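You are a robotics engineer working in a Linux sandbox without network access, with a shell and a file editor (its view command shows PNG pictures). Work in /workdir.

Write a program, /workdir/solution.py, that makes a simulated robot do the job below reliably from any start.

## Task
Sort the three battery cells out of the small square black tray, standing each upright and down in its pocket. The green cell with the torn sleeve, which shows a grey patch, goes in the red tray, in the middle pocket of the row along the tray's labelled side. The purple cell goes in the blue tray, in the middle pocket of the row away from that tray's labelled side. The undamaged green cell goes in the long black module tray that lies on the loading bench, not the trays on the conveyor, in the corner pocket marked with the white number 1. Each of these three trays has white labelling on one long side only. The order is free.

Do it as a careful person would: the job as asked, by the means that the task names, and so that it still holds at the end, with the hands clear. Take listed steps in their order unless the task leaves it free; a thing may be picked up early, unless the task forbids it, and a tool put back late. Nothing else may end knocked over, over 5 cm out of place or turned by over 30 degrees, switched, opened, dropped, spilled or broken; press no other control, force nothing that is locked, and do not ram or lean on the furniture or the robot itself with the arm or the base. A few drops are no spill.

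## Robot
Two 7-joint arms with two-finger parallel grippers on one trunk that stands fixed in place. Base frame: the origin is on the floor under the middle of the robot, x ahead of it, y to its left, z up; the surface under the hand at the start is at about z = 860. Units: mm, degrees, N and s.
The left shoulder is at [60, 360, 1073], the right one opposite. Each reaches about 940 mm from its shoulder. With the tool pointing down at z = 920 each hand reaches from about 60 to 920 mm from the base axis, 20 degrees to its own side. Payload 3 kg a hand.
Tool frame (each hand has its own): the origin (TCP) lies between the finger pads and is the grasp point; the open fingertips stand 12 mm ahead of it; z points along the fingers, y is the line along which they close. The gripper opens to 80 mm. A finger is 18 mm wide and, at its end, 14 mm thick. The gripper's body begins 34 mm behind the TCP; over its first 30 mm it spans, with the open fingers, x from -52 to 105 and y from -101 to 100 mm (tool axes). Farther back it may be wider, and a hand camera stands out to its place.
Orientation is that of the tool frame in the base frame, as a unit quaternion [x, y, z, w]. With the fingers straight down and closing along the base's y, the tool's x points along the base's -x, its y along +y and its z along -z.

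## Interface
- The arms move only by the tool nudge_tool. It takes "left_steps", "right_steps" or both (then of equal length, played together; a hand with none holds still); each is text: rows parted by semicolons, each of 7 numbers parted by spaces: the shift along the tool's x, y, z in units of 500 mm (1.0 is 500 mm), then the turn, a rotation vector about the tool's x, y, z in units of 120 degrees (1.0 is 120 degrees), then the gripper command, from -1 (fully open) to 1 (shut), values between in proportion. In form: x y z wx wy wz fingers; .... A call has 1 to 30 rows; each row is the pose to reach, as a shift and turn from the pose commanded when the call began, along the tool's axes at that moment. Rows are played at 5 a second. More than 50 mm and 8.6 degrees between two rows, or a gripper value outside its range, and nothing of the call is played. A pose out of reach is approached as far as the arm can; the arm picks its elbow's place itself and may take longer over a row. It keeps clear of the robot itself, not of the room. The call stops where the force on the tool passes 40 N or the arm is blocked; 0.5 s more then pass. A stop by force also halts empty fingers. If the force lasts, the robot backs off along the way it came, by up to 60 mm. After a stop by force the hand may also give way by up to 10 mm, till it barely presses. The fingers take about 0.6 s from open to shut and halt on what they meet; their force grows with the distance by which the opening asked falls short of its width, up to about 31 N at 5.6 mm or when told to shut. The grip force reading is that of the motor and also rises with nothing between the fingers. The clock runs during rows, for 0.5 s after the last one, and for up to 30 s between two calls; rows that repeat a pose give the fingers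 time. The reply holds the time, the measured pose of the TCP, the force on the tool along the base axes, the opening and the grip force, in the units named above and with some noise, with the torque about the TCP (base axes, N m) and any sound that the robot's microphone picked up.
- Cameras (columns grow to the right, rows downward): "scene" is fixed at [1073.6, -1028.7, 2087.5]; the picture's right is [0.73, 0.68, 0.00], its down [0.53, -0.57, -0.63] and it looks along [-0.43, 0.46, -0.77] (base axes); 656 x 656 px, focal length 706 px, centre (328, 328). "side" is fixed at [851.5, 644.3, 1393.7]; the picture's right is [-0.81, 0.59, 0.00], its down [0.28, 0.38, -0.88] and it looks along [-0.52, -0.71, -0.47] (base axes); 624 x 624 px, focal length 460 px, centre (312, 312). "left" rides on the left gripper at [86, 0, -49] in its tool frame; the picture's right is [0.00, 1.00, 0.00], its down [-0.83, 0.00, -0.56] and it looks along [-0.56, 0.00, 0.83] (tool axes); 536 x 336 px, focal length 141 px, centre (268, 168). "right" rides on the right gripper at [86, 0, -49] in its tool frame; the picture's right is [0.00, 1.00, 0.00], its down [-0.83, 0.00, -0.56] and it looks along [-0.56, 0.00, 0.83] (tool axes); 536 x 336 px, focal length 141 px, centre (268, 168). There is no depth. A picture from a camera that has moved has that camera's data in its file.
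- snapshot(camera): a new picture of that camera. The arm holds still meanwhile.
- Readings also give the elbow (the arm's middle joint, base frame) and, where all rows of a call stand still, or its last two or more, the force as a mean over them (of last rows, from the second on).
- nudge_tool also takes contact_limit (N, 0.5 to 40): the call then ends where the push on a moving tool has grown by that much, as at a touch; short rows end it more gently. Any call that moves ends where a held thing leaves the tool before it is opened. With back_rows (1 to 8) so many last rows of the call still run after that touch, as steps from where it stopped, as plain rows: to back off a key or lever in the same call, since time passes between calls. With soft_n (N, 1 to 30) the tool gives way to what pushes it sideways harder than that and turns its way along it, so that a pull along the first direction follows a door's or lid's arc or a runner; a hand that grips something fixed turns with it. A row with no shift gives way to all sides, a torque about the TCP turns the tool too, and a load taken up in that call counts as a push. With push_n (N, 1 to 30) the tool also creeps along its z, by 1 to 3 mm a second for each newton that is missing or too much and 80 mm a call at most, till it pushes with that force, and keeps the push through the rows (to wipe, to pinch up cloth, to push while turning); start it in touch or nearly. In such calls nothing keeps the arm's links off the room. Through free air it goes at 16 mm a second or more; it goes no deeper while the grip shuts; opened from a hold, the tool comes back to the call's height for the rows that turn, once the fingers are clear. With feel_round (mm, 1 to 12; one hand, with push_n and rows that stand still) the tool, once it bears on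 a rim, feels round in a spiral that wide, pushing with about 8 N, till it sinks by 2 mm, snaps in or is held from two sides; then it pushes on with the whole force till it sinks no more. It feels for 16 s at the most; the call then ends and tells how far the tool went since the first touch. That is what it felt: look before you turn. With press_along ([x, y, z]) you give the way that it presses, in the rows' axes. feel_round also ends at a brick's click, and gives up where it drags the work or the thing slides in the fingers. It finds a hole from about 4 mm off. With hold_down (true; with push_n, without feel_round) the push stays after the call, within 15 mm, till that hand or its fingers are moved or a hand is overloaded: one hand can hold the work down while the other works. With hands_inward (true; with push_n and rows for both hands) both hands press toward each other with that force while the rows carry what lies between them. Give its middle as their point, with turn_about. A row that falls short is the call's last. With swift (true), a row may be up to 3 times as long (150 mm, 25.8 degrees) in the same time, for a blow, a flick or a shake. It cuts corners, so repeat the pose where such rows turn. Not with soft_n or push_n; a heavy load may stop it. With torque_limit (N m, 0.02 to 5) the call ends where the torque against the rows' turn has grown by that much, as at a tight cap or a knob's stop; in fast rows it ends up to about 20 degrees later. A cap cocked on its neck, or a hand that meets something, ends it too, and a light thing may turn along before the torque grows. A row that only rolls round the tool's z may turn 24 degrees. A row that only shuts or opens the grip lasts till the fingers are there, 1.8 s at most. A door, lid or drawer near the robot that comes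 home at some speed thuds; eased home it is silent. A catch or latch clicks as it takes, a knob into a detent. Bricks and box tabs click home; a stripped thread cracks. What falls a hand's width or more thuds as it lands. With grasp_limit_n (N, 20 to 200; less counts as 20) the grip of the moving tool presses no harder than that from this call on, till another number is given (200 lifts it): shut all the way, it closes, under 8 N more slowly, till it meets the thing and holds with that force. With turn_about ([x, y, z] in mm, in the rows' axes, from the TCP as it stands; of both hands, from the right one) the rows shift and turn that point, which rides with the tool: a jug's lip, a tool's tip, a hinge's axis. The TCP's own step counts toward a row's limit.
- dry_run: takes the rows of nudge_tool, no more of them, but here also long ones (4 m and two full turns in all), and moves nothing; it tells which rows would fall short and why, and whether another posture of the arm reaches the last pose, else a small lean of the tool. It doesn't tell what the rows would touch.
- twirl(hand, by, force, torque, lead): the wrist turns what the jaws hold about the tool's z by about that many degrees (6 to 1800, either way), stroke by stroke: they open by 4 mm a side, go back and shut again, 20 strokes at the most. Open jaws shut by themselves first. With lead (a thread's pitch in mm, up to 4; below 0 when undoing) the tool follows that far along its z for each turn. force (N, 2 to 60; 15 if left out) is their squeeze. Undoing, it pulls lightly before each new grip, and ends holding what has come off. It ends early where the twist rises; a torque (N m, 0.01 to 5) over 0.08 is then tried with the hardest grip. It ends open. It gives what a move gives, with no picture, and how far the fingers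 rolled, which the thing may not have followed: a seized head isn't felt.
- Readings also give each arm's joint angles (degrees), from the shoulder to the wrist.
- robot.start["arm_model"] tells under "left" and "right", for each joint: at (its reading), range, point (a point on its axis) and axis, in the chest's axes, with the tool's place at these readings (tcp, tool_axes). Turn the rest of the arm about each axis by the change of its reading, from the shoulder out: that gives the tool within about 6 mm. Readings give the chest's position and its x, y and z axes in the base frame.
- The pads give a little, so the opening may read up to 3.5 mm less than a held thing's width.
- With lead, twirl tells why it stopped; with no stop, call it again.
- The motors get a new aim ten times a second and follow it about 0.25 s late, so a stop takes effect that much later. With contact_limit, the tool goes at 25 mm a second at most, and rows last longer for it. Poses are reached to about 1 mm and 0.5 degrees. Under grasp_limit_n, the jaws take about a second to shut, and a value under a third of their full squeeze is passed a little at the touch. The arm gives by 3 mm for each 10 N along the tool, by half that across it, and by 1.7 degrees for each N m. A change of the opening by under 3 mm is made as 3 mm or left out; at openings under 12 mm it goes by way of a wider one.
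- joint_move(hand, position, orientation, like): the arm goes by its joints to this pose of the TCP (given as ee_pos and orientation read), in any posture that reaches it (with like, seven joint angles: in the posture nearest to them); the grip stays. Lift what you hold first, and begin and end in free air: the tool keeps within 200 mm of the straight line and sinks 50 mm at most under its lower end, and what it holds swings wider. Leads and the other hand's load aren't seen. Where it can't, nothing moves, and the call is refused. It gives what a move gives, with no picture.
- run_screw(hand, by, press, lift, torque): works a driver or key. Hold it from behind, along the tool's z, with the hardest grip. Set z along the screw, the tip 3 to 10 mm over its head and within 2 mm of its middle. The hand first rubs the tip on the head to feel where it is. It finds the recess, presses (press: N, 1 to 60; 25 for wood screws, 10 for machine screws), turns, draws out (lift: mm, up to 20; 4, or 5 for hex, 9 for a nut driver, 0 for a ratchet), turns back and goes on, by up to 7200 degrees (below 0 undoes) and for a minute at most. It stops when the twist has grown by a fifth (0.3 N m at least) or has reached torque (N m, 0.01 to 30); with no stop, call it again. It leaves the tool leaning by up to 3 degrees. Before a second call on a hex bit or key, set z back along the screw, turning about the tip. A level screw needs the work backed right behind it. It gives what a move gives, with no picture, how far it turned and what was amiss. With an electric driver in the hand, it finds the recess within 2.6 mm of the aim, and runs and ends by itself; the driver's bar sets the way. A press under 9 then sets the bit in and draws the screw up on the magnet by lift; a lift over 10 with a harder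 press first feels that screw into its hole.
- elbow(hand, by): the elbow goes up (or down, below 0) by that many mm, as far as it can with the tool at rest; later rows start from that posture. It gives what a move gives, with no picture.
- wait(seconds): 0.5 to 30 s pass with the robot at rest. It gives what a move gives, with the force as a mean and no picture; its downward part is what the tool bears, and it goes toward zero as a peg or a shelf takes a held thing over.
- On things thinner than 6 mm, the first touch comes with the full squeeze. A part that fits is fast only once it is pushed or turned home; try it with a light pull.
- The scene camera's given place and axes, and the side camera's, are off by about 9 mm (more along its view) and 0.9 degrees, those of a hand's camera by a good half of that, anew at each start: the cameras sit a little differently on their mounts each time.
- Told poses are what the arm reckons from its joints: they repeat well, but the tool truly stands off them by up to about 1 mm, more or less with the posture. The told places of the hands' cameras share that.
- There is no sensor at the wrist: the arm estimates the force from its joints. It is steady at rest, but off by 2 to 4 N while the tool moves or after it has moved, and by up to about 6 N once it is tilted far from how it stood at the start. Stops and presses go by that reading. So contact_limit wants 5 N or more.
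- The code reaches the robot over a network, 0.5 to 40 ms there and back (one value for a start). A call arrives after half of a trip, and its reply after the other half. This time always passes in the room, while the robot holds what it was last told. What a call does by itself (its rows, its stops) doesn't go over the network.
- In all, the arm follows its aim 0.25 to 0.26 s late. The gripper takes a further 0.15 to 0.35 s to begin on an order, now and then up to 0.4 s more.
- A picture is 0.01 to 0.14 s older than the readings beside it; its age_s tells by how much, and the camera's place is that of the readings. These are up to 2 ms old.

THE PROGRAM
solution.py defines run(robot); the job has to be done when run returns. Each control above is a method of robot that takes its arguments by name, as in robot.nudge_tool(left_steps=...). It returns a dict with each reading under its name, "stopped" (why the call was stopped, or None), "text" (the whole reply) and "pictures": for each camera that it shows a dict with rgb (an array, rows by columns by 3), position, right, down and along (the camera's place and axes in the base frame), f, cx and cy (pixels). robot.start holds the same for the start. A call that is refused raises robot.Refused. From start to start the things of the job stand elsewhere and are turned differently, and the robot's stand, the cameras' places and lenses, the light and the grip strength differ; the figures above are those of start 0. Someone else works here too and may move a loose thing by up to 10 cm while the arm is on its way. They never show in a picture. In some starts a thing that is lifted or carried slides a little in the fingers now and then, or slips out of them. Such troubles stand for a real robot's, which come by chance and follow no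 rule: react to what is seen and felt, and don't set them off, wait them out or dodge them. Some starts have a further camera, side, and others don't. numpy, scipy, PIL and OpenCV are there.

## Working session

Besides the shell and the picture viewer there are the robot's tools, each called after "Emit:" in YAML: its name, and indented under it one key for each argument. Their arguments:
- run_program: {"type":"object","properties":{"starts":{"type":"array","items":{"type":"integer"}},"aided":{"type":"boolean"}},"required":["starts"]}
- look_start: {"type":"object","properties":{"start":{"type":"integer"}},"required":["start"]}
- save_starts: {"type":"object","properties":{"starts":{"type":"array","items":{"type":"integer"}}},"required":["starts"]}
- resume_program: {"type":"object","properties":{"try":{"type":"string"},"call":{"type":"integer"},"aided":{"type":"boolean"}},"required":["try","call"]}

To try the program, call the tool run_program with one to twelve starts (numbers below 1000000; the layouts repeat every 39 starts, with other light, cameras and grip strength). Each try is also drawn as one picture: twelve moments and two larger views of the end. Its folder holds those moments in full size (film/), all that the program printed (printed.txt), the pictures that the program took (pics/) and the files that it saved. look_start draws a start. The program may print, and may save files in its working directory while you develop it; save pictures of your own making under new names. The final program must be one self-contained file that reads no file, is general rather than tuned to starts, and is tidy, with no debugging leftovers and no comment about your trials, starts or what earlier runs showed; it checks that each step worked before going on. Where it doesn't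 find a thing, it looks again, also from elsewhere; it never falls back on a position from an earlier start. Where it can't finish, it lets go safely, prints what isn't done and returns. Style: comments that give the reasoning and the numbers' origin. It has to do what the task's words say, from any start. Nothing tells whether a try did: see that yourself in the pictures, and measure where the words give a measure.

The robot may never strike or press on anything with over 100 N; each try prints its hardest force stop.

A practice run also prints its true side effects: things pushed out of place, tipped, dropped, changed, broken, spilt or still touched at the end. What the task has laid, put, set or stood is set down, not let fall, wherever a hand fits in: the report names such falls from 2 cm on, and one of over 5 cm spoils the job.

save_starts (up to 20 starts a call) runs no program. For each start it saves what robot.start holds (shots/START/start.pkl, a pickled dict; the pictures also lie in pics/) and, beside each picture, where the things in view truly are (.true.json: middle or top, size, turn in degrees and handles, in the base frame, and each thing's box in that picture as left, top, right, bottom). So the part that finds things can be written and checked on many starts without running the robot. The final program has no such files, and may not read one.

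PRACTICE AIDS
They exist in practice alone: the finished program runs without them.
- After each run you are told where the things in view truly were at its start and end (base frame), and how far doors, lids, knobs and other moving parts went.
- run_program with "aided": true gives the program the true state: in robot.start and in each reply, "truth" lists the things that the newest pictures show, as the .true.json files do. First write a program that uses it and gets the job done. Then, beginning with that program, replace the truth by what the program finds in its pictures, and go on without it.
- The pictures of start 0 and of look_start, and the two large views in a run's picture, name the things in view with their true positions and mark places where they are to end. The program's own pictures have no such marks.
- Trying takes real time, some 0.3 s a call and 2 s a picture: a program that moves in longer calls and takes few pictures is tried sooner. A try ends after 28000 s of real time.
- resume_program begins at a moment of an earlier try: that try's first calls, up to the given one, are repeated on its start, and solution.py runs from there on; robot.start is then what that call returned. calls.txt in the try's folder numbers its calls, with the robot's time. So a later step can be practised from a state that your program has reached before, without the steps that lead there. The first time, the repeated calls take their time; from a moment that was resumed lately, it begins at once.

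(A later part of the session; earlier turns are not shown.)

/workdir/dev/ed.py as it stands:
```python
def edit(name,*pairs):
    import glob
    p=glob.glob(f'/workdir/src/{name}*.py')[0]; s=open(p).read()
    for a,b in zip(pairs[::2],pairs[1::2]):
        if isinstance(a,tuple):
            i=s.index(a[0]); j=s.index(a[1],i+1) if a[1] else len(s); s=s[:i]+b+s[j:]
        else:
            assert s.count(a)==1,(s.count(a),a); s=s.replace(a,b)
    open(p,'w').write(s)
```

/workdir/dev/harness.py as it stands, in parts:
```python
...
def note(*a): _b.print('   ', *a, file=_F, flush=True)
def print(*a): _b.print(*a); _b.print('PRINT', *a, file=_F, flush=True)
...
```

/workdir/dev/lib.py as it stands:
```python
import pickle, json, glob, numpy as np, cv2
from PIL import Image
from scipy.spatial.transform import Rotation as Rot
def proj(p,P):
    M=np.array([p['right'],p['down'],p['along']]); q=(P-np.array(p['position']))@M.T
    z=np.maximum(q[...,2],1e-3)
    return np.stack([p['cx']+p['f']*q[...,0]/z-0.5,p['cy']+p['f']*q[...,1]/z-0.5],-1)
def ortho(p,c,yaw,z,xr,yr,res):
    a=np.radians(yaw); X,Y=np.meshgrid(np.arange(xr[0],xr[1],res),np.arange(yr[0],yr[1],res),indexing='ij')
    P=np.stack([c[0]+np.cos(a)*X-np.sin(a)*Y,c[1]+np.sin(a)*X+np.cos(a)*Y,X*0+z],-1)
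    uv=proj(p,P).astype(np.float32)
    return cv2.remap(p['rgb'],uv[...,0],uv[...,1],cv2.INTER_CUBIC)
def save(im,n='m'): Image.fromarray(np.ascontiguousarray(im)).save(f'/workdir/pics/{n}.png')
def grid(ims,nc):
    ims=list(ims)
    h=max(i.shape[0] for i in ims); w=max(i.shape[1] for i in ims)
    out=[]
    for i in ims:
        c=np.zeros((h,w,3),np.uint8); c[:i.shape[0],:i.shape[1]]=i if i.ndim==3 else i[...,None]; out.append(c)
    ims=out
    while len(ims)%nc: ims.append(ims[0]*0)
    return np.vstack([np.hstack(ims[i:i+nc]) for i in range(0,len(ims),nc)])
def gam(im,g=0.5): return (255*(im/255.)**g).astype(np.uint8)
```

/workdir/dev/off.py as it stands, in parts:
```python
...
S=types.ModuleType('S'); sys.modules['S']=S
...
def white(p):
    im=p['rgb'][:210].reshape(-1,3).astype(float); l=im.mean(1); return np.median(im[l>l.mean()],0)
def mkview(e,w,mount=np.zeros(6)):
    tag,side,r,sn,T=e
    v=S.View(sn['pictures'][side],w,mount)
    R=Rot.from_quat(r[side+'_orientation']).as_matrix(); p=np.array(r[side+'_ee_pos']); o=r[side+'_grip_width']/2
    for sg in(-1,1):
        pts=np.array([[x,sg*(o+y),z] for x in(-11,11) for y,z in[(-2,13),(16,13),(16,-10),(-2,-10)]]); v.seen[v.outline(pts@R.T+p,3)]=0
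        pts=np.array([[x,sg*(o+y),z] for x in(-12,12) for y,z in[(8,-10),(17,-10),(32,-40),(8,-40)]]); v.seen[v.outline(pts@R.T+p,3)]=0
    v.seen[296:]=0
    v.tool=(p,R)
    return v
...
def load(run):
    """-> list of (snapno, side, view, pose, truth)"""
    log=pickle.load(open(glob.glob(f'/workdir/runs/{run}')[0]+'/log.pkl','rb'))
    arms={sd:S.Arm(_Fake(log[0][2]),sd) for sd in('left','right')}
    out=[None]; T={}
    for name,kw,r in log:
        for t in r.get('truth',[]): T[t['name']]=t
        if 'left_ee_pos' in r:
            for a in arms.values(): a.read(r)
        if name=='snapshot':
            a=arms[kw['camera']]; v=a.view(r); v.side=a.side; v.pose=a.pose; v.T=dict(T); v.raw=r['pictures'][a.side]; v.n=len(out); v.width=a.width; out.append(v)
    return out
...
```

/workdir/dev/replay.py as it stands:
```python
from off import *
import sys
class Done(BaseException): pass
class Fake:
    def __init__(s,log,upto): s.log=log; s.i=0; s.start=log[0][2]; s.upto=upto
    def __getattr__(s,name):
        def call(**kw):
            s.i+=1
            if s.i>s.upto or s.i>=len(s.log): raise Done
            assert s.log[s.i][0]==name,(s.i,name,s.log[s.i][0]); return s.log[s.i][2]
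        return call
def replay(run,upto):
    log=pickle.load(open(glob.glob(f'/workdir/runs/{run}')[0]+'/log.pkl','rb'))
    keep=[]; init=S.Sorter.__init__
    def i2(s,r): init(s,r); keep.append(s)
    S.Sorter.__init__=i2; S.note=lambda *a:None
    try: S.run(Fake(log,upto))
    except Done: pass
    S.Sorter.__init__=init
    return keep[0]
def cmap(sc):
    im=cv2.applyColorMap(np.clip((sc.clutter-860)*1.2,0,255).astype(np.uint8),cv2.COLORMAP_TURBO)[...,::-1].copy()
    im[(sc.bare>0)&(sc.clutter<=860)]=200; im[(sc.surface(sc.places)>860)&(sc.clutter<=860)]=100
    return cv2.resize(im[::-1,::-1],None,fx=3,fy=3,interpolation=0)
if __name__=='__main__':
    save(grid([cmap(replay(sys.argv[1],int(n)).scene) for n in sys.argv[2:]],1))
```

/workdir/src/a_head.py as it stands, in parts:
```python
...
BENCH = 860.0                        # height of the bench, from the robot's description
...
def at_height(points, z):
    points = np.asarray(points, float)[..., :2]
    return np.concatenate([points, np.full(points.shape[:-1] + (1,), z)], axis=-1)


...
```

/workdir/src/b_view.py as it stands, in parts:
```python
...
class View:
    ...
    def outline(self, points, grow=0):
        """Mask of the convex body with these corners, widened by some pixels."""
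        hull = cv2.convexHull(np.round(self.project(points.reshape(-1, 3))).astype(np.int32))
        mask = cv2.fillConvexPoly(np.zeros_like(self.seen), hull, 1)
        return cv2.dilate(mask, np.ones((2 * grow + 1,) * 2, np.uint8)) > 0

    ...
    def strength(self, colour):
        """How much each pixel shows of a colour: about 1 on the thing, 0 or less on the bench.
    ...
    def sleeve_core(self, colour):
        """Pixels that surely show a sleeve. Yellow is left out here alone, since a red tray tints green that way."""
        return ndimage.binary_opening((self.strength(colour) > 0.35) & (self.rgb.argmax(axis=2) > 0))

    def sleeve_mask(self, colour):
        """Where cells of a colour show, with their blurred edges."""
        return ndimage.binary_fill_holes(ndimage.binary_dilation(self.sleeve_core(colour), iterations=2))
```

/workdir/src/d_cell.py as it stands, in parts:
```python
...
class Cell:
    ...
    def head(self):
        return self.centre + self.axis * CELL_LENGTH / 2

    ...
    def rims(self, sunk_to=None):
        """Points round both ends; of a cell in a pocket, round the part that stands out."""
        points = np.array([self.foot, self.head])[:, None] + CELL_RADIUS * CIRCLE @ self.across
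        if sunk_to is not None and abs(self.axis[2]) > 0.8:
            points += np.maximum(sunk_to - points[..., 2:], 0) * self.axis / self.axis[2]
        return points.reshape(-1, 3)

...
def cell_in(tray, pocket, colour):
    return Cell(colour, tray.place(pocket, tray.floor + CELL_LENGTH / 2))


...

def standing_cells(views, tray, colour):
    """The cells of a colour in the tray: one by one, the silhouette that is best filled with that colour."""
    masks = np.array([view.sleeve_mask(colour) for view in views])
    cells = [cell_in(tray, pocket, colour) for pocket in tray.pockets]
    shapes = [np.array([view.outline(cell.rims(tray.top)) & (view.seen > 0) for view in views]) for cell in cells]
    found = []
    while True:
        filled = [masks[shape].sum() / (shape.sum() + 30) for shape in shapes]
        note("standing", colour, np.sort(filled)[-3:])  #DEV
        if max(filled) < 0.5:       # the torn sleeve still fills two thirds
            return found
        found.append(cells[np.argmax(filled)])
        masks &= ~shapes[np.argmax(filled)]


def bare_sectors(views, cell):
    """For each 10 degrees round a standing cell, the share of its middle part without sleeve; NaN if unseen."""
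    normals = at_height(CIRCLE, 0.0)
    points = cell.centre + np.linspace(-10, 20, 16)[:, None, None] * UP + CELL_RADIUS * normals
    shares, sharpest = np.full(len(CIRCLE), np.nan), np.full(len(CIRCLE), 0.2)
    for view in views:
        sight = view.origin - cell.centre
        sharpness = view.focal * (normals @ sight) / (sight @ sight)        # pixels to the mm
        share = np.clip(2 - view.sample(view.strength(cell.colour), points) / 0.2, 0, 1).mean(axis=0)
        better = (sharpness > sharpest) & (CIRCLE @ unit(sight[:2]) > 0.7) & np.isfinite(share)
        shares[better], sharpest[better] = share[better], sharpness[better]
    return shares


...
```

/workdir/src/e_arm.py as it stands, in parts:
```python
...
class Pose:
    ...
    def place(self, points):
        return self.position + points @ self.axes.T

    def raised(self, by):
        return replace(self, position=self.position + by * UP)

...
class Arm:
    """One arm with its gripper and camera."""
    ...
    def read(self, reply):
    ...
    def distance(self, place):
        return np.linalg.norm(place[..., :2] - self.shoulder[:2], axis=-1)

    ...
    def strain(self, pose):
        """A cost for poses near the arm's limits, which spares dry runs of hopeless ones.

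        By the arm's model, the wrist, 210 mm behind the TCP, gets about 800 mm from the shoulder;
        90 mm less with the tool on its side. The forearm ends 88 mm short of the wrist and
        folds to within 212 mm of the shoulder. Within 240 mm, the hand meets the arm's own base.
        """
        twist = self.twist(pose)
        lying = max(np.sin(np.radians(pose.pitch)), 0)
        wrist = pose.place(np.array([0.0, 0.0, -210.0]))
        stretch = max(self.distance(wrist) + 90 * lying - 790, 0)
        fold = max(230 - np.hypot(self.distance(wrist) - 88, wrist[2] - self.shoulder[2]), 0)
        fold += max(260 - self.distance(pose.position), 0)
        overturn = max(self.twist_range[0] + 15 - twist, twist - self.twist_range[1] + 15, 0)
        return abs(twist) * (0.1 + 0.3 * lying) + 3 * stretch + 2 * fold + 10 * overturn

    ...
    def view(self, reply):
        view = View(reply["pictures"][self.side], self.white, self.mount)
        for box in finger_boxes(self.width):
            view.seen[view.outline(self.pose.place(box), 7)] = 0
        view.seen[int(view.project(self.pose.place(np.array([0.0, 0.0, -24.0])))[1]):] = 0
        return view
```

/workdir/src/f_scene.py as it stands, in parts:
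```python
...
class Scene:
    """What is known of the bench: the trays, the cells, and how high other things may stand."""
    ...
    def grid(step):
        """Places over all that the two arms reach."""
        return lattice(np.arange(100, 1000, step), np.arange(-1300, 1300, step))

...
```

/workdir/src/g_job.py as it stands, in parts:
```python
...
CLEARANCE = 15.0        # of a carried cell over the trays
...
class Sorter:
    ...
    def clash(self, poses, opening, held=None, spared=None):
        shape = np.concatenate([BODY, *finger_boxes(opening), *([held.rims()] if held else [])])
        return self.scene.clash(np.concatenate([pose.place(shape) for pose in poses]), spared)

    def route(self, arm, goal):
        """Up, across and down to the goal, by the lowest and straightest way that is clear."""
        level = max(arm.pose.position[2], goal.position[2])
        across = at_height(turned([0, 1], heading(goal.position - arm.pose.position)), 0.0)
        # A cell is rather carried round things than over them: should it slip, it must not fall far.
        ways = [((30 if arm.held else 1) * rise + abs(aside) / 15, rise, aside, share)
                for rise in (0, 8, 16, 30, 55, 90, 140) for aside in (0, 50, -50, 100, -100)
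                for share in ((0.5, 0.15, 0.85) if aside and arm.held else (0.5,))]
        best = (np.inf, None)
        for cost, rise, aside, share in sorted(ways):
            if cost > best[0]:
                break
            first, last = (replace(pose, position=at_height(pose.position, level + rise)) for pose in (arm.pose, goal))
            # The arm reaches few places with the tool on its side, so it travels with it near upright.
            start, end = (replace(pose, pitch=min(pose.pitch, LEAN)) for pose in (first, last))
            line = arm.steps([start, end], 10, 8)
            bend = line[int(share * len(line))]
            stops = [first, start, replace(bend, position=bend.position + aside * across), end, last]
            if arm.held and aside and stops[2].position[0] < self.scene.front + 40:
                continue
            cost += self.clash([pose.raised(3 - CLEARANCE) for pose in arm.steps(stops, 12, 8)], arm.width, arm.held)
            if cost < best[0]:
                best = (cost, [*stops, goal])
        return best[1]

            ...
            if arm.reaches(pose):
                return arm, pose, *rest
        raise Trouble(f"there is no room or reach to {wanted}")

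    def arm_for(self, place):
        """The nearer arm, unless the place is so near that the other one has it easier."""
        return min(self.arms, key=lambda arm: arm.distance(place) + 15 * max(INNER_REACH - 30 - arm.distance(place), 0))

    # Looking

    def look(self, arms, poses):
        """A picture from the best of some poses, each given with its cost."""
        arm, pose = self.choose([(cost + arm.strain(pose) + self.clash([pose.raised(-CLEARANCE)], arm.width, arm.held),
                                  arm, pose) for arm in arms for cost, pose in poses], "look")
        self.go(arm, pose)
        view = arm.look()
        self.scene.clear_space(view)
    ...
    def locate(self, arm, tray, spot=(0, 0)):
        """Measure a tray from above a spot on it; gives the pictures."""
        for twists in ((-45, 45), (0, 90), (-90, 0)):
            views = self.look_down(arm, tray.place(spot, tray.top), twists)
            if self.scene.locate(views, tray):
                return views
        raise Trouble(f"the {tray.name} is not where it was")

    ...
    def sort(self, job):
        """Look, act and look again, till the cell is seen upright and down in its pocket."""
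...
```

Emit:
run_program:
  starts: [25,21,16,19,13,26]
  aided: true

```text
start 25: the program ran to its end; ended at 218 s after 176 calls; force stops 0; side effects: none; picture: runs/015_start25/film.png
truly, at the start (base frame, mm): torn battery cell middle [383.0, 44.0, 898.0], turned -179.0 degrees; reject tray middle front pocket top [337.0, 259.0, 864.0], turned 132.0 degrees; purple battery cell middle [528.0, 44.0, 898.0], turned 178.0 degrees; sample tray middle back pocket top [572.0, 180.0, 864.0], turned 155.0 degrees; green battery cell middle [373.0, -80.0, 898.0], turned 180.0 degrees; module tray front left corner pocket top [256.0, -352.0, 866.0], turned -153.0 degrees; tester contact lid middle [817.0, 355.0, 1004.0], turned to 100.0 degrees (shut 0.0, open 100.0); sample tray middle [556.0, 187.0, 873.0], turned 155.0 degrees; kitchen scale middle [845.0, -340.0, 869.0], turned -90.0 degrees; tester power switch middle [724.0, 451.0, 912.0], turned to 0.0 degrees (shut 0.0, open 90.0); module tray middle [423.0, -530.0, 870.0], turned -153.0 degrees; spare tray middle [450.0, -18.0, 870.0], turned 180.0 degrees; reject tray middle [349.0, 246.0, 873.0], turned 132.0 degrees; scan button middle [832.0, -528.0, 890.0], slid to -0.0 (shut 0.0, open 4.0); code reader middle [838.0, -528.0, 876.0], turned -180.0 degrees
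truly, at the end (base frame, mm): torn battery cell middle [338.0, 259.0, 896.0], turned -155.0 degrees; purple battery cell middle [572.0, 180.0, 896.0], turned 178.0 degrees; sample tray middle back pocket top [572.0, 180.0, 864.0], turned 155.0 degrees; green battery cell middle [373.0, -80.0, 898.0], turned 180.0 degrees; module tray front left corner pocket top [256.0, -352.0, 866.0], turned -153.0 degrees; module tray middle [423.0, -530.0, 870.0], turned -153.0 degrees
truly, parts that move: tester contact lid turns from 0 (shut) to 100 (open) degrees: 100 at the start, 100 to 100 on the way, 100 at the end; tester power switch turns from 0 (shut) to 90 (open) degrees: 0 at the start, 0 to 0 on the way, 0 at the end; scan button slides from 0 (shut) to 4 (open) mm: -0 at the start, -0 to -0 on the way, -0 at the end; kitchen scale tare button slides from 0 (shut) to 2 (open) mm: -0 at the start, -0 to -0 on the way, -0 at the end; charger start button slides from 0 (shut) to 4 (open) mm: -0 at the start, -0 to -0 on the way, -0 at the end; charger lid turns from 0 (shut) to 100 (open) degrees: 100 at the start, 100 to 100 on the way, 100 at the end
The torn green cell stands in its pocket of the red tray.
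The purple cell stands in its pocket of the blue tray.
Not done: the undamaged green cell: the left arm has fallen short

start 21: the program ran to its end; ended at 215 s after 170 calls; force stops 0; side effects: none; picture: runs/015_start21/film.png
truly, at the start (base frame, mm): torn battery cell middle [246.0, 112.0, 898.0], turned -179.0 degrees; reject tray middle front pocket top [312.0, 429.0, 864.0], turned -32.0 degrees; purple battery cell middle [391.0, 112.0, 898.0], turned 178.0 degrees; sample tray middle back pocket top [344.0, 237.0, 864.0], turned 79.0 degrees; green battery cell middle [236.0, -12.0, 898.0], turned 180.0 degrees; module tray front left corner pocket top [361.0, -297.0, 866.0], turned -176.0 degrees; sample tray middle [348.0, 255.0, 873.0], turned 79.0 degrees; reject tray middle [297.0, 439.0, 873.0], turned -32.0 degrees; tester contact lid middle [767.0, 455.0, 1004.0], turned to 100.0 degrees (shut 0.0, open 100.0); spare tray middle [313.0, 50.0, 870.0], turned 180.0 degrees; tester power switch middle [674.0, 551.0, 912.0], turned to 0.0 degrees (shut 0.0, open 90.0); kitchen scale middle [795.0, -240.0, 869.0], turned -90.0 degrees
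truly, at the end (base frame, mm): torn battery cell middle [247.0, 112.0, 898.0], turned -179.0 degrees; reject tray middle front pocket top [312.0, 429.0, 864.0], turned -32.0 degrees; purple battery cell middle [344.0, 237.0, 896.0], turned 178.0 degrees; sample tray middle back pocket top [344.0, 237.0, 864.0], turned 79.0 degrees; green battery cell middle [361.0, -297.0, 898.0], turned -180.0 degrees; module tray front left corner pocket top [361.0, -297.0, 866.0], turned -176.0 degrees; module tray middle [444.0, -526.0, 870.0], turned -176.0 degrees; reject tray middle [297.0, 439.0, 873.0], turned -32.0 degrees; tester power switch middle [674.0, 551.0, 912.0], turned to 0.0 degrees (shut 0.0, open 90.0); marker pen middle [643.0, -600.0, 869.0], turned -96.0 degrees; charger mode switch middle [712.0, -779.0, 912.0], turned to 0.0 degrees (shut -60.0, open 60.0); tester contact lid middle [767.0, 455.0, 1004.0], turned to 100.0 degrees (shut 0.0, open 100.0)
truly, parts that move: tester contact lid turns from 0 (shut) to 100 (open) degrees: 100 at the start, 100 to 100 on the way, 100 at the end; tester power switch turns from 0 (shut) to 90 (open) degrees: 0 at the start, 0 to 0 on the way, 0 at the end; scan button slides from 0 (shut) to 4 (open) mm: -0 at the start, -0 to -0 on the way, -0 at the end; charger start button slides from 0 (shut) to 4 (open) mm: -0 at the start, -0 to -0 on the way, -0 at the end; charger mode switch turns from -60 (shut) to 60 (open) degrees: 0 at the start, 0 to 0 on the way, 0 at the end; charger lid turns from 0 (shut) to 100 (open) degrees: 100 at the start, 100 to 100 on the way, 100 at the end; kitchen scale tare button slides from 0 (shut) to 2 (open) mm: -0 at the start, -0 to -0 on the way, -0 at the end
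Not done: the torn green cell: the labelling of the red tray cannot be made out
The purple cell stands in its pocket of the blue tray.
The undamaged green cell stands in its pocket of the module tray.

start 16: the program ran to its end; ended at 218 s after 168 calls; force stops 0; side effects: none; picture: runs/015_start16/film.png
truly, at the start (base frame, mm): torn battery cell middle [347.0, 162.0, 898.0], turned -179.0 degrees; reject tray middle front pocket top [540.0, 430.0, 864.0], turned -67.0 degrees; purple battery cell middle [491.0, 161.0, 898.0], turned 178.0 degrees; sample tray middle back pocket top [639.0, 117.0, 864.0], turned 79.0 degrees; green battery cell middle [336.0, 38.0, 898.0], turned 180.0 degrees; module tray front left corner pocket top [308.0, -287.0, 866.0], turned -157.0 degrees; reject tray middle [533.0, 447.0, 873.0], turned -67.0 degrees; spare tray middle [413.0, 100.0, 870.0], turned 180.0 degrees; tester contact lid middle [867.0, 505.0, 1004.0], turned to 100.0 degrees (shut 0.0, open 100.0); sample tray middle [642.0, 135.0, 873.0], turned 79.0 degrees; tester power switch middle [774.0, 601.0, 912.0], turned to 0.0 degrees (shut 0.0, open 90.0)
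truly, at the end (base frame, mm): torn battery cell middle [542.0, 430.0, 896.0], turned -180.0 degrees; reject tray middle front pocket top [542.0, 431.0, 864.0], turned -67.0 degrees; purple battery cell middle [640.0, 116.0, 896.0], turned 178.0 degrees; sample tray middle back pocket top [639.0, 117.0, 864.0], turned 79.0 degrees; green battery cell middle [336.0, 38.0, 898.0], turned 180.0 degrees; module tray front left corner pocket top [308.0, -287.0, 866.0], turned -157.0 degrees; module tray middle [460.0, -478.0, 870.0], turned -157.0 degrees; reject tray middle [535.0, 447.0, 873.0], turned -67.0 degrees
truly, parts that move: tester contact lid turns from 0 (shut) to 100 (open) degrees: 100 at the start, 100 to 100 on the way, 100 at the end; tester power switch turns from 0 (shut) to 90 (open) degrees: 0 at the start, 0 to 0 on the way, 0 at the end; kitchen scale tare button slides from 0 (shut) to 2 (open) mm: -0 at the start, -0 to -0 on the way, -0 at the end; charger start button slides from 0 (shut) to 4 (open) mm: -0 at the start, -0 to -0 on the way, -0 at the end; charger mode switch turns from -60 (shut) to 60 (open) degrees: 0 at the start, 0 to 0 on the way, 0 at the end; charger lid turns from 0 (shut) to 100 (open) degrees: 100 at the start, 100 to 100 on the way, 100 at the end
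The torn green cell stands in its pocket of the red tray.
The purple cell stands in its pocket of the blue tray.
Not done: the undamaged green cell: the left arm has fallen short

start 19: the program ran to its end; ended at 280 s after 213 calls; force stops 0; side effects: none; picture: runs/015_start19/film.png
truly, at the start (base frame, mm): torn battery cell middle [426.0, 112.0, 898.0], turned -179.0 degrees; reject tray middle front pocket top [446.0, 248.0, 864.0], turned 161.0 degrees; purple battery cell middle [571.0, 112.0, 898.0], turned 178.0 degrees; sample tray middle back pocket top [732.0, 278.0, 864.0], turned 33.0 degrees; green battery cell middle [416.0, -12.0, 898.0], turned 180.0 degrees; module tray front left corner pocket top [258.0, -207.0, 866.0], turned -167.0 degrees; spare tray middle [493.0, 50.0, 870.0], turned 180.0 degrees; reject tray middle [463.0, 242.0, 873.0], turned 161.0 degrees; tester contact lid middle [817.0, 455.0, 1004.0], turned to 100.0 degrees (shut 0.0, open 100.0); tester power switch middle [724.0, 551.0, 912.0], turned to 0.0 degrees (shut 0.0, open 90.0); sample tray middle [747.0, 288.0, 873.0], turned 33.0 degrees; kitchen scale middle [845.0, -240.0, 869.0], turned -90.0 degrees
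truly, at the end (base frame, mm): torn battery cell middle [446.0, 248.0, 896.0], turned -179.0 degrees; reject tray middle front pocket top [446.0, 248.0, 864.0], turned 161.0 degrees; purple battery cell middle [732.0, 278.0, 896.0], turned -150.0 degrees; sample tray middle back pocket top [732.0, 278.0, 864.0], turned 33.0 degrees; green battery cell middle [257.0, -206.0, 898.0], turned 180.0 degrees; module tray front left corner pocket top [257.0, -206.0, 866.0], turned -167.0 degrees; module tray middle [374.0, -421.0, 870.0], turned -167.0 degrees; tester power switch middle [724.0, 551.0, 912.0], turned to 0.0 degrees (shut 0.0, open 90.0)
truly, parts that move: tester contact lid turns from 0 (shut) to 100 (open) degrees: 100 at the start, 100 to 100 on the way, 100 at the end; tester power switch turns from 0 (shut) to 90 (open) degrees: 0 at the start, 0 to 0 on the way, 0 at the end; tester contact pin slides from 0 (shut) to 4 (open) mm: -0 at the start, -0 to -0 on the way, -0 at the end; kitchen scale tare button slides from 0 (shut) to 2 (open) mm: -0 at the start, -0 to -0 on the way, -0 at the end; charger mode switch turns from -60 (shut) to 60 (open) degrees: 0 at the start, 0 to 0 on the way, 0 at the end; charger lid turns from 0 (shut) to 100 (open) degrees: 100 at the start, 100 to 100 on the way, 100 at the end; scan button slides from 0 (shut) to 4 (open) mm: -0 at the start, -0 to -0 on the way, -0 at the end; charger start button slides from 0 (shut) to 4 (open) mm: -0 at the start, -0 to -0 on the way, -0 at the end
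The torn green cell stands in its pocket of the red tray.
The purple cell stands in its pocket of the blue tray.
The undamaged green cell stands in its pocket of the module tray.

start 13: the program ran to its end; ended at 71 s after 64 calls; force stops 0; side effects: none; picture: runs/015_start13/film.png
truly, at the start (base frame, mm): torn battery cell middle [334.0, 62.0, 898.0], turned -179.0 degrees; reject tray middle front pocket top [325.0, 426.0, 864.0], turned 145.0 degrees; purple battery cell middle [478.0, 61.0, 898.0], turned 178.0 degrees; sample tray middle back pocket top [566.0, 356.0, 864.0], turned 161.0 degrees; green battery cell middle [323.0, -62.0, 898.0], turned 180.0 degrees; module tray front left corner pocket top [501.0, -684.0, 866.0], turned -7.0 degrees; sample tray middle [549.0, 362.0, 873.0], turned 161.0 degrees; tester contact lid middle [817.0, 405.0, 1004.0], turned to 100.0 degrees (shut 0.0, open 100.0); kitchen scale tare button middle [759.0, -345.0, 879.0], slid to -0.0 (shut 0.0, open 2.0); module tray middle [465.0, -443.0, 870.0], turned -7.0 degrees; reject tray middle [340.0, 416.0, 873.0], turned 145.0 degrees; tester power switch middle [724.0, 501.0, 912.0], turned to 0.0 degrees (shut 0.0, open 90.0); kitchen scale middle [845.0, -290.0, 869.0], turned -90.0 degrees; spare tray middle [400.0, 0.0, 870.0], turned 180.0 degrees; scan button middle [782.0, -510.0, 890.0], slid to -0.0 (shut 0.0, open 4.0)
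truly, at the end (base frame, mm): torn battery cell middle [334.0, 62.0, 898.0], turned -179.0 degrees; reject tray middle front pocket top [325.0, 426.0, 864.0], turned 145.0 degrees; purple battery cell middle [478.0, 61.0, 898.0], turned 178.0 degrees; sample tray middle back pocket top [566.0, 356.0, 864.0], turned 161.0 degrees; green battery cell middle [323.0, -62.0, 898.0], turned 180.0 degrees; module tray front left corner pocket top [501.0, -684.0, 866.0], turned -7.0 degrees; spare tray middle [400.0, 0.0, 870.0], turned 180.0 degrees; sample tray middle [549.0, 362.0, 873.0], turned 161.0 degrees; reject tray middle [340.0, 416.0, 873.0], turned 145.0 degrees; tester contact lid middle [817.0, 405.0, 1004.0], turned to 100.0 degrees (shut 0.0, open 100.0); tester power switch middle [724.0, 501.0, 912.0], turned to 0.0 degrees (shut 0.0, open 90.0)
truly, parts that move: tester contact lid turns from 0 (shut) to 100 (open) degrees: 100 at the start, 100 to 100 on the way, 100 at the end; kitchen scale tare button slides from 0 (shut) to 2 (open) mm: -0 at the start, -0 to -0 on the way, -0 at the end; tester power switch turns from 0 (shut) to 90 (open) degrees: 0 at the start, 0 to 0 on the way, 0 at the end; scan button slides from 0 (shut) to 4 (open) mm: -0 at the start, -0 to -0 on the way, -0 at the end
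No cell is sorted: the square tray does not show two green cells and a purple one

start 26: the program ran to its end; ended at 278 s after 213 calls; force stops 0; side effects: none; picture: runs/015_start26/film.png
truly, at the start (base frame, mm): torn battery cell middle [384.0, 136.0, 898.0], turned -179.0 degrees; reject tray middle front pocket top [310.0, 512.0, 864.0], turned 165.0 degrees; purple battery cell middle [528.0, 135.0, 898.0], turned 178.0 degrees; sample tray middle back pocket top [529.0, 552.0, 864.0], turned -70.0 degrees; green battery cell middle [373.0, 12.0, 898.0], turned 180.0 degrees; module tray front left corner pocket top [468.0, -594.0, 866.0], turned 0.0 degrees; tester contact lid middle [817.0, 455.0, 1004.0], turned to 100.0 degrees (shut 0.0, open 100.0); sample tray middle [535.0, 535.0, 873.0], turned -70.0 degrees; tester power switch middle [724.0, 551.0, 912.0], turned to 0.0 degrees (shut 0.0, open 90.0); spare tray middle [450.0, 74.0, 870.0], turned 180.0 degrees; reject tray middle [327.0, 508.0, 873.0], turned 165.0 degrees; kitchen scale tare button middle [759.0, -295.0, 879.0], slid to -0.0 (shut 0.0, open 2.0); kitchen scale middle [845.0, -240.0, 869.0], turned -90.0 degrees
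truly, at the end (base frame, mm): torn battery cell middle [310.0, 513.0, 896.0], turned -105.0 degrees; reject tray middle front pocket top [310.0, 513.0, 864.0], turned 165.0 degrees; purple battery cell middle [530.0, 552.0, 896.0], turned 179.0 degrees; sample tray middle back pocket top [529.0, 552.0, 864.0], turned -70.0 degrees; green battery cell middle [468.0, -594.0, 898.0], turned -178.0 degrees; module tray front left corner pocket top [468.0, -594.0, 866.0], turned 0.0 degrees; reject tray middle [327.0, 508.0, 873.0], turned 165.0 degrees; sample tray middle [535.0, 535.0, 873.0], turned -70.0 degrees; module tray middle [400.0, -360.0, 870.0], turned 0.0 degrees; tester power switch middle [724.0, 551.0, 912.0], turned to 0.0 degrees (shut 0.0, open 90.0); charger start button middle [705.0, -766.0, 904.0], slid to -0.0 (shut 0.0, open 4.0)
truly, parts that move: tester contact lid turns from 0 (shut) to 100 (open) degrees: 100 at the start, 100 to 100 on the way, 100 at the end; tester power switch turns from 0 (shut) to 90 (open) degrees: 0 at the start, 0 to 0 on the way, 0 at the end; kitchen scale tare button slides from 0 (shut) to 2 (open) mm: -0 at the start, -0 to -0 on the way, -0 at the end; charger start button slides from 0 (shut) to 4 (open) mm: -0 at the start, -0 to -0 on the way, -0 at the end; charger mode switch turns from -60 (shut) to 60 (open) degrees: 0 at the start, 0 to 0 on the way, 0 at the end; charger lid turns from 0 (shut) to 100 (open) degrees: 100 at the start, 100 to 100 on the way, 100 at the end; scan button slides from 0 (shut) to 4 (open) mm: -0 at the start, -0 to -0 on the way, -0 at the end
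The torn green cell stands in its pocket of the red tray.
The purple cell stands in its pocket of the blue tray.
The undamaged green cell stands in its pocket of the module tray.
```

```bash
cd /workdir && for n in 25 16; do echo == $n; grep -B14 "PRINT Not" runs/015_start$n/dbg.txt | grep -v TRUE | cut -c1-180; done; echo == 21; grep -B26 "PRINT Not" runs/015_start21/dbg.txt | grep -v TRUE| cut -c1-180; echo == 13; grep "standing\|fit_tray\|mount\|find" runs/015_start13/dbg.txt | cut -c1-180
```

```text
== 25
    option look 20.8 right [ 575.57 -739.05 1005.  ] 45 0
162 L 17 t 192.7 [389.7, 619.3, 1180.1] F [-0.4, -0.2, 0.6] w 80.0 0.1  
164 R 11 t 195.4 [575.3, -740.0, 1005.5] F [-0.3, 0.2, 0.9] w 80.0 0.0  
166 SNAP 38 right
    option look 20.8 right [ 575.57 -739.05 1005.  ] -45 0
168 R 13 t 199.9 [576.2, -739.0, 1005.0] F [0.7, 0.1, 0.5] w 80.0 0.1  
170 SNAP 39 right
    fit_tray module tray 0.53 [69, 47] [ 0.2   2.25 -0.5 ]
    fit_tray module tray 0.51 [69, 47] [ 0. -0. -0.]
    label module tray 0 3
    option look 30.8 left [ 266.06 -391.09 1005.  ] -45 0
171 R 14 t 204.9 [390.1, -619.6, 1181.0] F [0.2, 0.1, 0.5] w 80.0 0.1  
173 L 22 t 209.9 [283.6, -236.0, 1176.8] F [-1.3, 0.4, -0.8] w 80.0 0.1  
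174 L 9 t 211.5 [271.9, -344.9, 1180.3] F [-0.9, -0.6, -0.9] w 80.0 0.0  
PRINT Not done: the undamaged green cell: the left arm has fallen short
== 16
    option look 20.8 right [ 597.42 -683.57 1005.  ] 45 0
154 L 19 t 192.7 [388.6, 619.9, 1179.2] F [0.1, -1.0, -1.6] w 79.5 0.1  
156 R 11 t 196.2 [596.9, -684.2, 1005.4] F [-0.5, -0.7, 0.6] w 80.0 0.1  
158 SNAP 35 right
    option look 30.8 right [ 563.15 -662.93 1005.  ] -45 0
160 R 13 t 200.5 [562.9, -663.8, 1004.7] F [-0.7, -0.2, 0.9] w 80.0 0.0  
162 SNAP 36 right
    fit_tray module tray 0.81 [74, 55] [-0.17  3.21 -0.19]
    fit_tray module tray 0.82 [73, 55] [-0.01 -0.01  0.  ]
    label module tray 0 3
    option look 20.8 left [ 337.53 -360.8  1005.  ] -45 0
163 R 13 t 205.3 [390.7, -619.4, 1180.7] F [-0.4, 0.9, 0.1] w 80.0 0.1  
165 L 22 t 210.3 [344.5, -211.2, 1175.8] F [-2.6, -1.2, -1.5] w 79.5 0.0  
166 L 9 t 211.6 [339.8, -308.0, 1179.7] F [-2.4, -0.8, -1.7] w 79.5 0.0  
PRINT Not done: the undamaged green cell: the left arm has fallen short
== 21
42 R 22 t 54.6 [392.3, -580.2, 1175.5] F [-0.3, -0.2, -0.9] w 80.1 0.1  
43 R 1 t 55.5 [389.9, -621.4, 1179.7] F [0.2, 0.0, -0.7] w 80.1 0.1  
45 L 21 t 60.2 [363.9, -11.1, 1002.5] F [1.1, 1.2, 2.2] w 80.1 0.1  
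47 SNAP 11 left
    option look 20.8 left [ 364.19  -11.41 1005.  ] 45 0
49 L 13 t 64.4 [364.0, -11.7, 1005.0] F [1.5, 1.2, -0.5] w 80.1 0.1  
51 SNAP 12 left
    fit_tray square tray 0.94 [44, 42] [-4.88  2.39 -1.34]
    fit_tray square tray 0.96 [44, 42] [ 0.    0.01 -0.01]
    standing green [0.34 0.58 0.88]
    standing green [0.15 0.23 0.58]
    standing green [0.03 0.04 0.08]
    standing purple [0.16 0.18 0.87]
    standing purple [0.02 0.04 0.07]
    bare [0 6] [[0.   0.   0.   0.   0.   0.   0.   0.    nan  nan  nan  nan  nan  nan  nan  nan  nan  nan  nan  nan  nan  nan  nan  nan  nan  nan  nan  nan  nan  nan  nan  nan  na
 [0.24 0.01 0.    nan  nan  nan  nan  nan  nan  nan  nan  nan  nan  nan  nan  nan  nan  nan  nan  nan  nan  nan  nan  nan  nan  nan  nan  nan  nan  nan 0.56 0.56 0.62 0.62 0.62 0.5
    option look 60.8 right [ 274.37  362.59 1005.  ] 45 0
52 L 19 t 70.3 [391.4, 620.4, 1177.4] F [1.1, 0.3, 0.3] w 80.1 0.1  
54 R 22 t 76.0 [292.1, 209.6, 1177.1] F [-0.2, 0.1, -1.5] w 80.1 0.0  
55 R 9 t 78.5 [275.3, 343.5, 1179.2] F [0.1, 0.0, 1.3] w 80.1 0.1  
    option look 60.8 right [ 274.37  362.59 1005.  ] 45 0
57 R 7 t 79.2 [275.3, 343.5, 1179.2] F [0.1, 0.0, 1.3] w 80.1 0.0  
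    option look 60.8 right [ 274.37  362.59 1005.  ] 45 0
59 R 7 t 79.9 [274.7, 344.0, 1178.9] F [0.2, -0.2, -0.2] w 80.1 0.1  
    option look 60.8 right [ 274.37  362.59 1005.  ] 45 0
61 R 7 t 80.6 [273.7, 344.6, 1179.0] F [0.7, -0.8, -0.5] w 80.1 0.0  
PRINT Not done: the torn green cell: the labelling of the red tray cannot be made out
== 13
    find module tray [ 468. -444.] -7.5 0.86
    find square tray [404.  -4.] 90.0 0.65
    find red tray [340. 420.] -35.0 0.69
    find blue tray [552. 364.] -19.5 0.68
    fit_tray red tray 0.35 [6, 6, 5, 6] [ 0.84 -3.65  0.41 -2.43 -3.76  7.32  0.08 -0.08 -0.03]
    fit_tray red tray 0.19 [6, 6, 5, 6] [-0.15 -0.08  0.03 -2.41 -3.56  7.19  0.15 -0.09 -0.05]
    mount left [-2.41 -3.56  7.19  0.15 -0.09 -0.05]
    fit_tray red tray 0.19 [6, 6, 5, 6] [ 0.69 -1.22 -0.05]
    fit_tray red tray 0.19 [6, 6, 5, 6] [-0. -0.  0.]
    fit_tray square tray 7.91 [22, 19, 20, 21] [-3.31  4.51 -1.28  5.23  4.07  3.42  0.64 -0.15 -0.16]
    fit_tray square tray 0.43 [41, 43, 35, 42] [-3.5  -1.19 -0.49  2.76  2.52 -5.35  0.8   0.16  0.08]
    fit_tray square tray 0.41 [41, 43, 36, 42] [ 0.01 -0.02 -0.    2.74  2.55 -5.44  0.81  0.17  0.08]
    mount right [ 2.74  2.55 -5.44  0.81  0.17  0.08]
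    fit_tray square tray 7.13 [21, 21, 20, 23] [ 0.05 -0.27 -0.72]
    fit_tray square tray 0.42 [41, 43, 36, 42] [-1.   -1.21  0.51]
    fit_tray square tray 0.41 [41, 43, 36, 42] [ 0.  0. -0.]
    fit_tray square tray 0.57 [44, 42] [-0.   -2.26  0.05]
    fit_tray square tray 0.59 [44, 42] [0. 0. 0.]
    standing green [0.27 0.45 0.76]
    standing green [0.17 0.26 0.45]
    standing purple [0.2  0.37 0.88]
    standing purple [0.03 0.05 0.11]
    fit_tray square tray 0.57 [44, 43] [ 2.66  1.97 -0.51]
    fit_tray square tray 0.58 [44, 43] [ 0.  0. -0.]
    standing green [0.3  0.48 0.61]
    standing green [0.07 0.17 0.48]
    standing purple [0.33 0.36 0.88]
    standing purple [0.04 0.06 0.11]
    fit_tray square tray 0.46 [35, 31] [-0.52 -1.88  0.56]
    fit_tray square tray 0.45 [35, 31] [ 0.  0. -0.]
    standing green [0.06 0.41 0.63]
    standing green [0.02 0.02 0.05]
    standing purple [0.   0.22 0.97]
    standing purple [0.   0.   0.09]
```

```bash
cd /workdir/dev && cat off.py | head -30; python3 - <<'E'
from replay import *
so=replay('015_start13',200)
log=pickle.load(open('/workdir/runs/015_start13/log.pkl','rb'))
sn=[(i,kw['camera']) for i,(n,kw,r) in enumerate(log) if n=='snapshot'][-6:]
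out=[]
for i,c in sn[:4]:
    arm=so.arms[c=='right']; arm.read(log[i-1][2]); v=arm.view(log[i][2])
    im=log[i][2]['pictures'][c]['rgb'].copy(); out.append(im)
    m=np.zeros_like(im); m[...,1]=np.clip(v.strength('green'),0,1)*255; m[v.sleeve_core('green'),0]=200; out.append(m)
print(arm.white)
save(grid(out,2))
E
```

```text
import sys, glob, time
from lib import *
import types
S=types.ModuleType('S'); sys.modules['S']=S
exec(compile(''.join(open(f).read() for f in sorted(glob.glob('/workdir/src/*.py'))),'sol','exec'),S.__dict__)
S.note=print
np.set_printoptions(precision=2,suppress=True,linewidth=200)
def white(p):
    im=p['rgb'][:210].reshape(-1,3).astype(float); l=im.mean(1); return np.median(im[l>l.mean()],0)
def mkview(e,w,mount=np.zeros(6)):
    tag,side,r,sn,T=e
    v=S.View(sn['pictures'][side],w,mount)
    R=Rot.from_quat(r[side+'_orientation']).as_matrix(); p=np.array(r[side+'_ee_pos']); o=r[side+'_grip_width']/2
    for sg in(-1,1):
        pts=np.array([[x,sg*(o+y),z] for x in(-11,11) for y,z in[(-2,13),(16,13),(16,-10),(-2,-10)]]); v.seen[v.outline(pts@R.T+p,3)]=0
        pts=np.array([[x,sg*(o+y),z] for x in(-12,12) for y,z in[(8,-10),(17,-10),(32,-40),(8,-40)]]); v.seen[v.outline(pts@R.T+p,3)]=0
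    v.seen[296:]=0
    v.tool=(p,R)
    return v
class _Fake:
    def __init__(s,start): s.start=start
def load(run):
    """-> list of (snapno, side, view, pose, truth)"""
    log=pickle.load(open(glob.glob(f'/workdir/runs/{run}')[0]+'/log.pkl','rb'))
    arms={sd:S.Arm(_Fake(log[0][2]),sd) for sd in('left','right')}
    out=[None]; T={}
    for name,kw,r in log:
        for t in r.get('truth',[]): T[t['name']]=t
        if 'left_ee_pos' in r:
            for a in arms.values(): a.read(r)
No cell is sorted: the square tray does not show two green cells and a purple one
[174. 182. 200.]
```

View /workdir/pics/m.png

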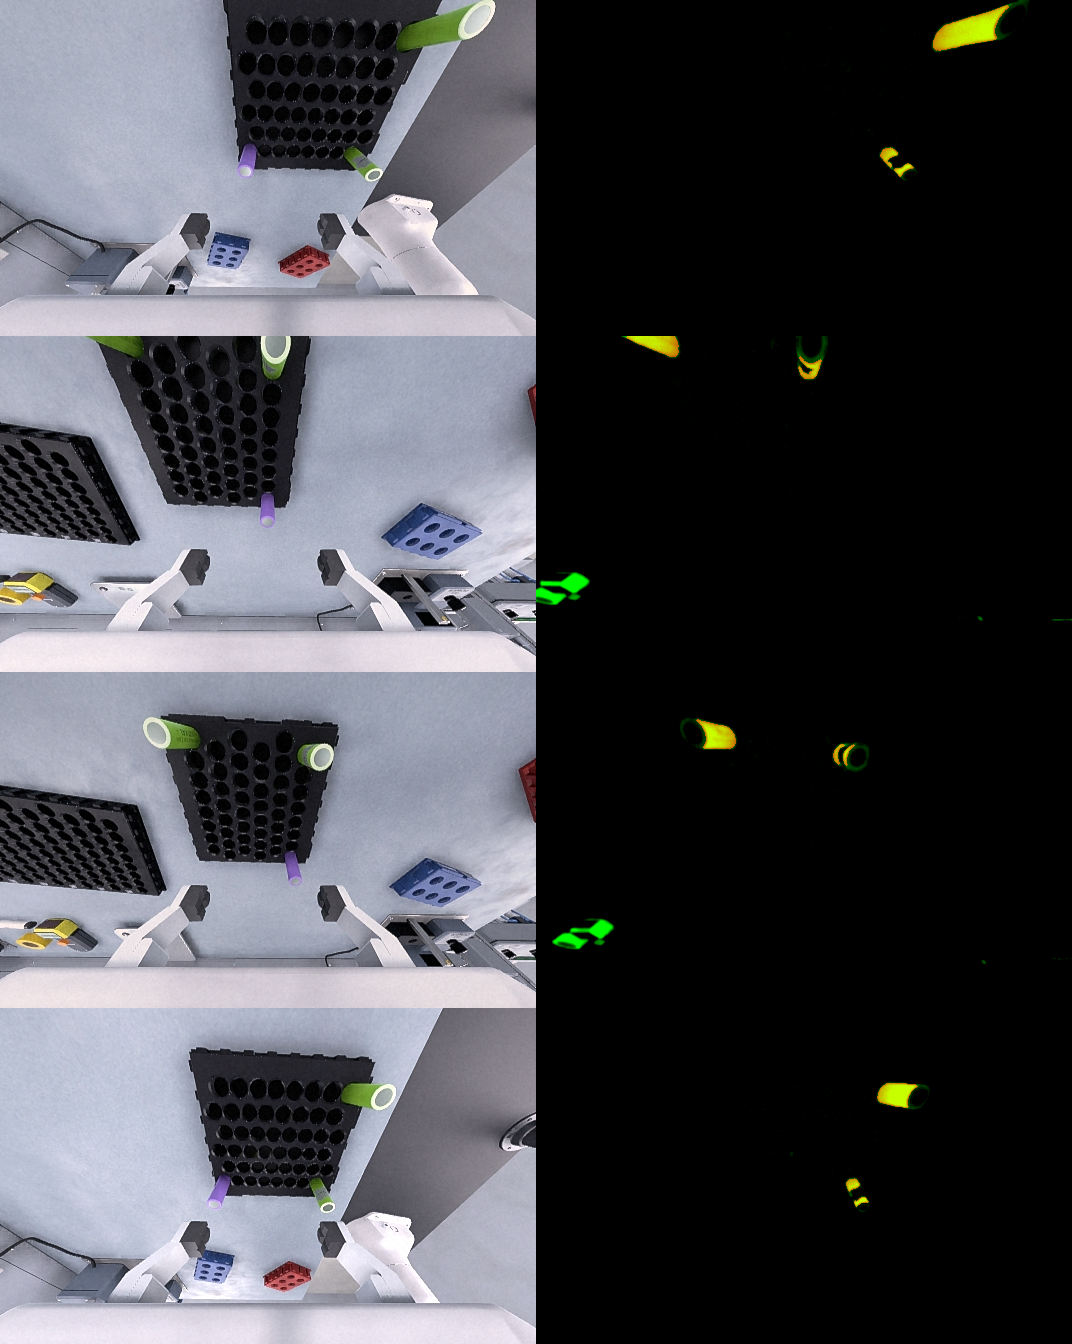

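```bash
cd /workdir/dev && python3 - <<'E'
from ed import edit
edit('d_',
('def standing_cells','def bare_sectors'),
'''def standing_cells(views, tray, colour):
    """The cells of a colour in the tray: one by one, that whose side is best filled with it. Ends may glare white."""
    masks = np.array([view.sleeve_mask(colour) for view in views])
    cells = [cell_in(tray, pocket, colour) for pocket in tray.pockets]
    shapes = [np.array([view.outline(cell.rims(tray.top)) & (view.seen > 0) for view in views]) for cell in cells]
    sides = [shape & ~np.array([view.outline(cell.rims(cell.head[2])) for view in views])
             for cell, shape in zip(cells, shapes)]
    found = []
    while True:
        filled = [masks[side].sum() / (side.sum() + 30) for side in sides]
        note("standing", colour, np.sort(filled)[-3:])  #DEV
        if max(filled) < 0.4:       # the torn sleeve still fills two thirds, a neighbour's edge a fifth
            return found
        found.append(cells[np.argmax(filled)])
        masks &= ~shapes[np.argmax(filled)]


''')
edit('e_',
('        By the arm\'s model, the wrist','        overturn = '),
'''        By the arm's model, the wrist is 210 mm behind the TCP, and with the tool upright the
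        forearm ends 88 mm short of it. That end gets from 212 to 719 mm from the shoulder.
        Within about 240 mm, the hand comes close to the arm's own base.
        """
        twist = self.twist(pose)
        lying = max(np.sin(np.radians(pose.pitch)), 0) * (pose.pitch > 25)
        wrist = pose.place(np.array([0.0, 0.0, -210.0]))
        span = np.hypot(self.distance(wrist) - 88 * (1 - lying), wrist[2] - self.shoulder[2])
        stretch, fold = max(span - 702, 0), max(230 - span, 0) + max(260 - self.distance(pose.position), 0)
''')
edit('g_',
('        level = max(arm.pose.position[2]','        across = '),
'''        # From high up, the arm comes down on its way, as it reaches less far up there.
        level = min(max(arm.pose.position[2], goal.position[2]), BENCH + 145)
''',
'''            first, last = (replace(pose, position=at_height(pose.position, level + rise)) for pose in (arm.pose, goal))
''','''            first, last = (pose.raised(max(level + rise - pose.position[2], 0)) for pose in (arm.pose, goal))
''',
'''            cost += self.clash([pose.raised(3 - CLEARANCE)''','''            cost += arm.strain(first) + arm.strain(last) - arm.strain(arm.pose) - arm.strain(goal) if rise else 0
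            cost += self.clash([pose.raised(3 - CLEARANCE)''',
('        """The nearer arm, unless','    # Looking'),
'''        """The nearer arm, unless the place is too near for it even with the tool leaning, and the other one gets there."""
        return min(self.arms, key=lambda arm: arm.distance(place) if arm.distance(place) > 225 else 770)

''')
E
cat > t20.py <<'E'
from replay import *
import io, contextlib
for d in sorted(glob.glob('/workdir/runs/01[1-5]_*')):
    try: log=pickle.load(open(d+'/log.pkl','rb'))
    except Exception: continue
    txt=open(d+'/dbg.txt').read().splitlines()
    k=[i for i,l in enumerate(txt) if 'standing green' in l][0]
    sn=[l.split() for l in txt[:k] if ' SNAP ' in l][-2:]
    m={l.split()[1]:np.array(l.split('[')[1].strip(']').split(),float) for l in txt[:k] if l.strip().startswith('mount')}
    T={t['name']:t for t in log[0][2]['truth']}
    for n,kw,r in log[:int(sn[-1][0])+1]:
        for t in r.get('truth',[]): T[t['name']]=t
    c=sn[0][3]; arm=S.Arm(Fake(log,0),c); arm.mount=m[c]; vs=[]
    for s in sn:
        i=int(s[0]); arm.read(log[i-1][2]); vs.append(arm.view(log[i][2]))
    sc=S.Scene(); sc.square.centre=np.array(T['spare tray']['centre'][:2]); sc.square.yaw=T['spare tray']['yaw']
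    out=[]; S.note=lambda *a: out.append(a[2][-2:]) if a[0]=='standing' else None
    sc.locate(vs,sc.square)
    g=S.standing_cells(vs,sc.square,'green')+S.standing_cells(vs,sc.square,'purple')
    err=[min(np.linalg.norm(x.centre[:2]-T[n]['centre'][:2]) for n in T if 'battery' in n) for x in g]
    print(d[-11:],*out,np.array(err))
E
python3 t20.py
```

```text
Traceback (most recent call last):
  File "/workdir/dev/t20.py", line 13, in <module>
    c=sn[0][3]; arm=S.Arm(Fake(log,0),c); arm.mount=m[c]; vs=[]
                                                    ~^^^
KeyError: 'right'
```

```bash
cd /workdir/dev && python3 - <<'E'
from ed import edit
edit('e_','lying = max(np.sin(np.radians(pose.pitch)), 0) * (pose.pitch > 25)','lying = np.clip((pose.pitch - 20) / 55, 0, 1)')
E
sed -i 's/arm.mount=m\[c\]/arm.mount=m.get(c,np.zeros(6))/; s/01\[1-5\]/01[2-5]/' t20.py; python3 t20.py
```

```text
012_start10 [0.84 0.96] [0.1  0.84] [0.07 0.1 ] [0.35 0.97] [0.03 0.09] [0.87 1.36 2.49]
012_start14 [0.7  0.96] [0.26 0.7 ] [0.04 0.07] [0.43 0.97] [0.04 0.08] [0.75 1.27 0.41]
/012_start9 [0.78 0.97] [0.32 0.78] [0.04 0.07] [0.39 0.96] [0.06 0.12] [1.55 1.15 0.55]
013_start11 [0.79 0.97] [0.29 0.79] [0.04 0.08] [0.37 0.95] [0.06 0.13] [0.95 0.49 0.79]
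013_start12 [0.88 0.96] [0.1  0.88] [0.08 0.1 ] [0.36 0.97] [0.03 0.11] [0.62 0.25 1.13]
/013_start7 [0.75 0.94] [0.11 0.75] [0.05 0.09] [0.42 0.97] [0.05 0.1 ] [0.66 0.84 1.36]
/013_start9 [0.79 0.97] [0.33 0.79] [0.05 0.09] [0.39 0.96] [0.06 0.12] [1.44 0.83 0.54]
014_start11 [0.79 0.99] [0.22 0.79] [0.06 0.07] [0.23 0.95] [0.03 0.15] [0.88 0.53 0.7 ]
014_start16 [0.67 0.97] [0.25 0.67] [0.05 0.07] [0.28 0.96] [0.05 0.06] [1.45 0.73 0.38]
014_start19 [0.63 0.96] [0.22 0.63] [0.06 0.07] [0.3  0.97] [0.06 0.08] [0.92 1.07 0.27]
014_start21 [0.7  0.97] [0.18 0.7 ] [0.06 0.07] [0.21 0.97] [0.06 0.08] [0.91 0.78 0.56]
014_start25 [0.8  0.99] [0.23 0.8 ] [0.06 0.08] [0.27 0.96] [0.03 0.15] [0.8  0.99 0.21]
014_start35 [0.6  0.97] [0.19 0.6 ] [0.04 0.06] [0.24 0.96] [0.03 0.06] [0.63 0.52 0.55]
015_start13 [0.79 0.98] [0.25 0.79] [0.05 0.06] [0.27 0.96] [0.02 0.14] [0.89 0.29 0.3 ]
015_start16 [0.67 0.97] [0.26 0.67] [0.04 0.06] [0.28 0.96] [0.05 0.05] [1.17 0.53 0.29]
015_start19 [0.64 0.96] [0.2  0.64] [0.06 0.06] [0.31 0.97] [0.06 0.07] [1.15 1.21 0.38]
015_start21 [0.71 0.97] [0.19 0.71] [0.07 0.07] [0.22 0.96] [0.07 0.09] [1.07 1.13 0.39]
015_start25 [0.8  0.99] [0.24 0.8 ] [0.07 0.08] [0.23 0.96] [0.04 0.12] [0.82 0.9  0.12]
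015_start26 [0.7  0.97] [0.21 0.7 ] [0.05 0.06] [0.26 0.96] [0.05 0.06] [0.36 0.66 0.85]
```

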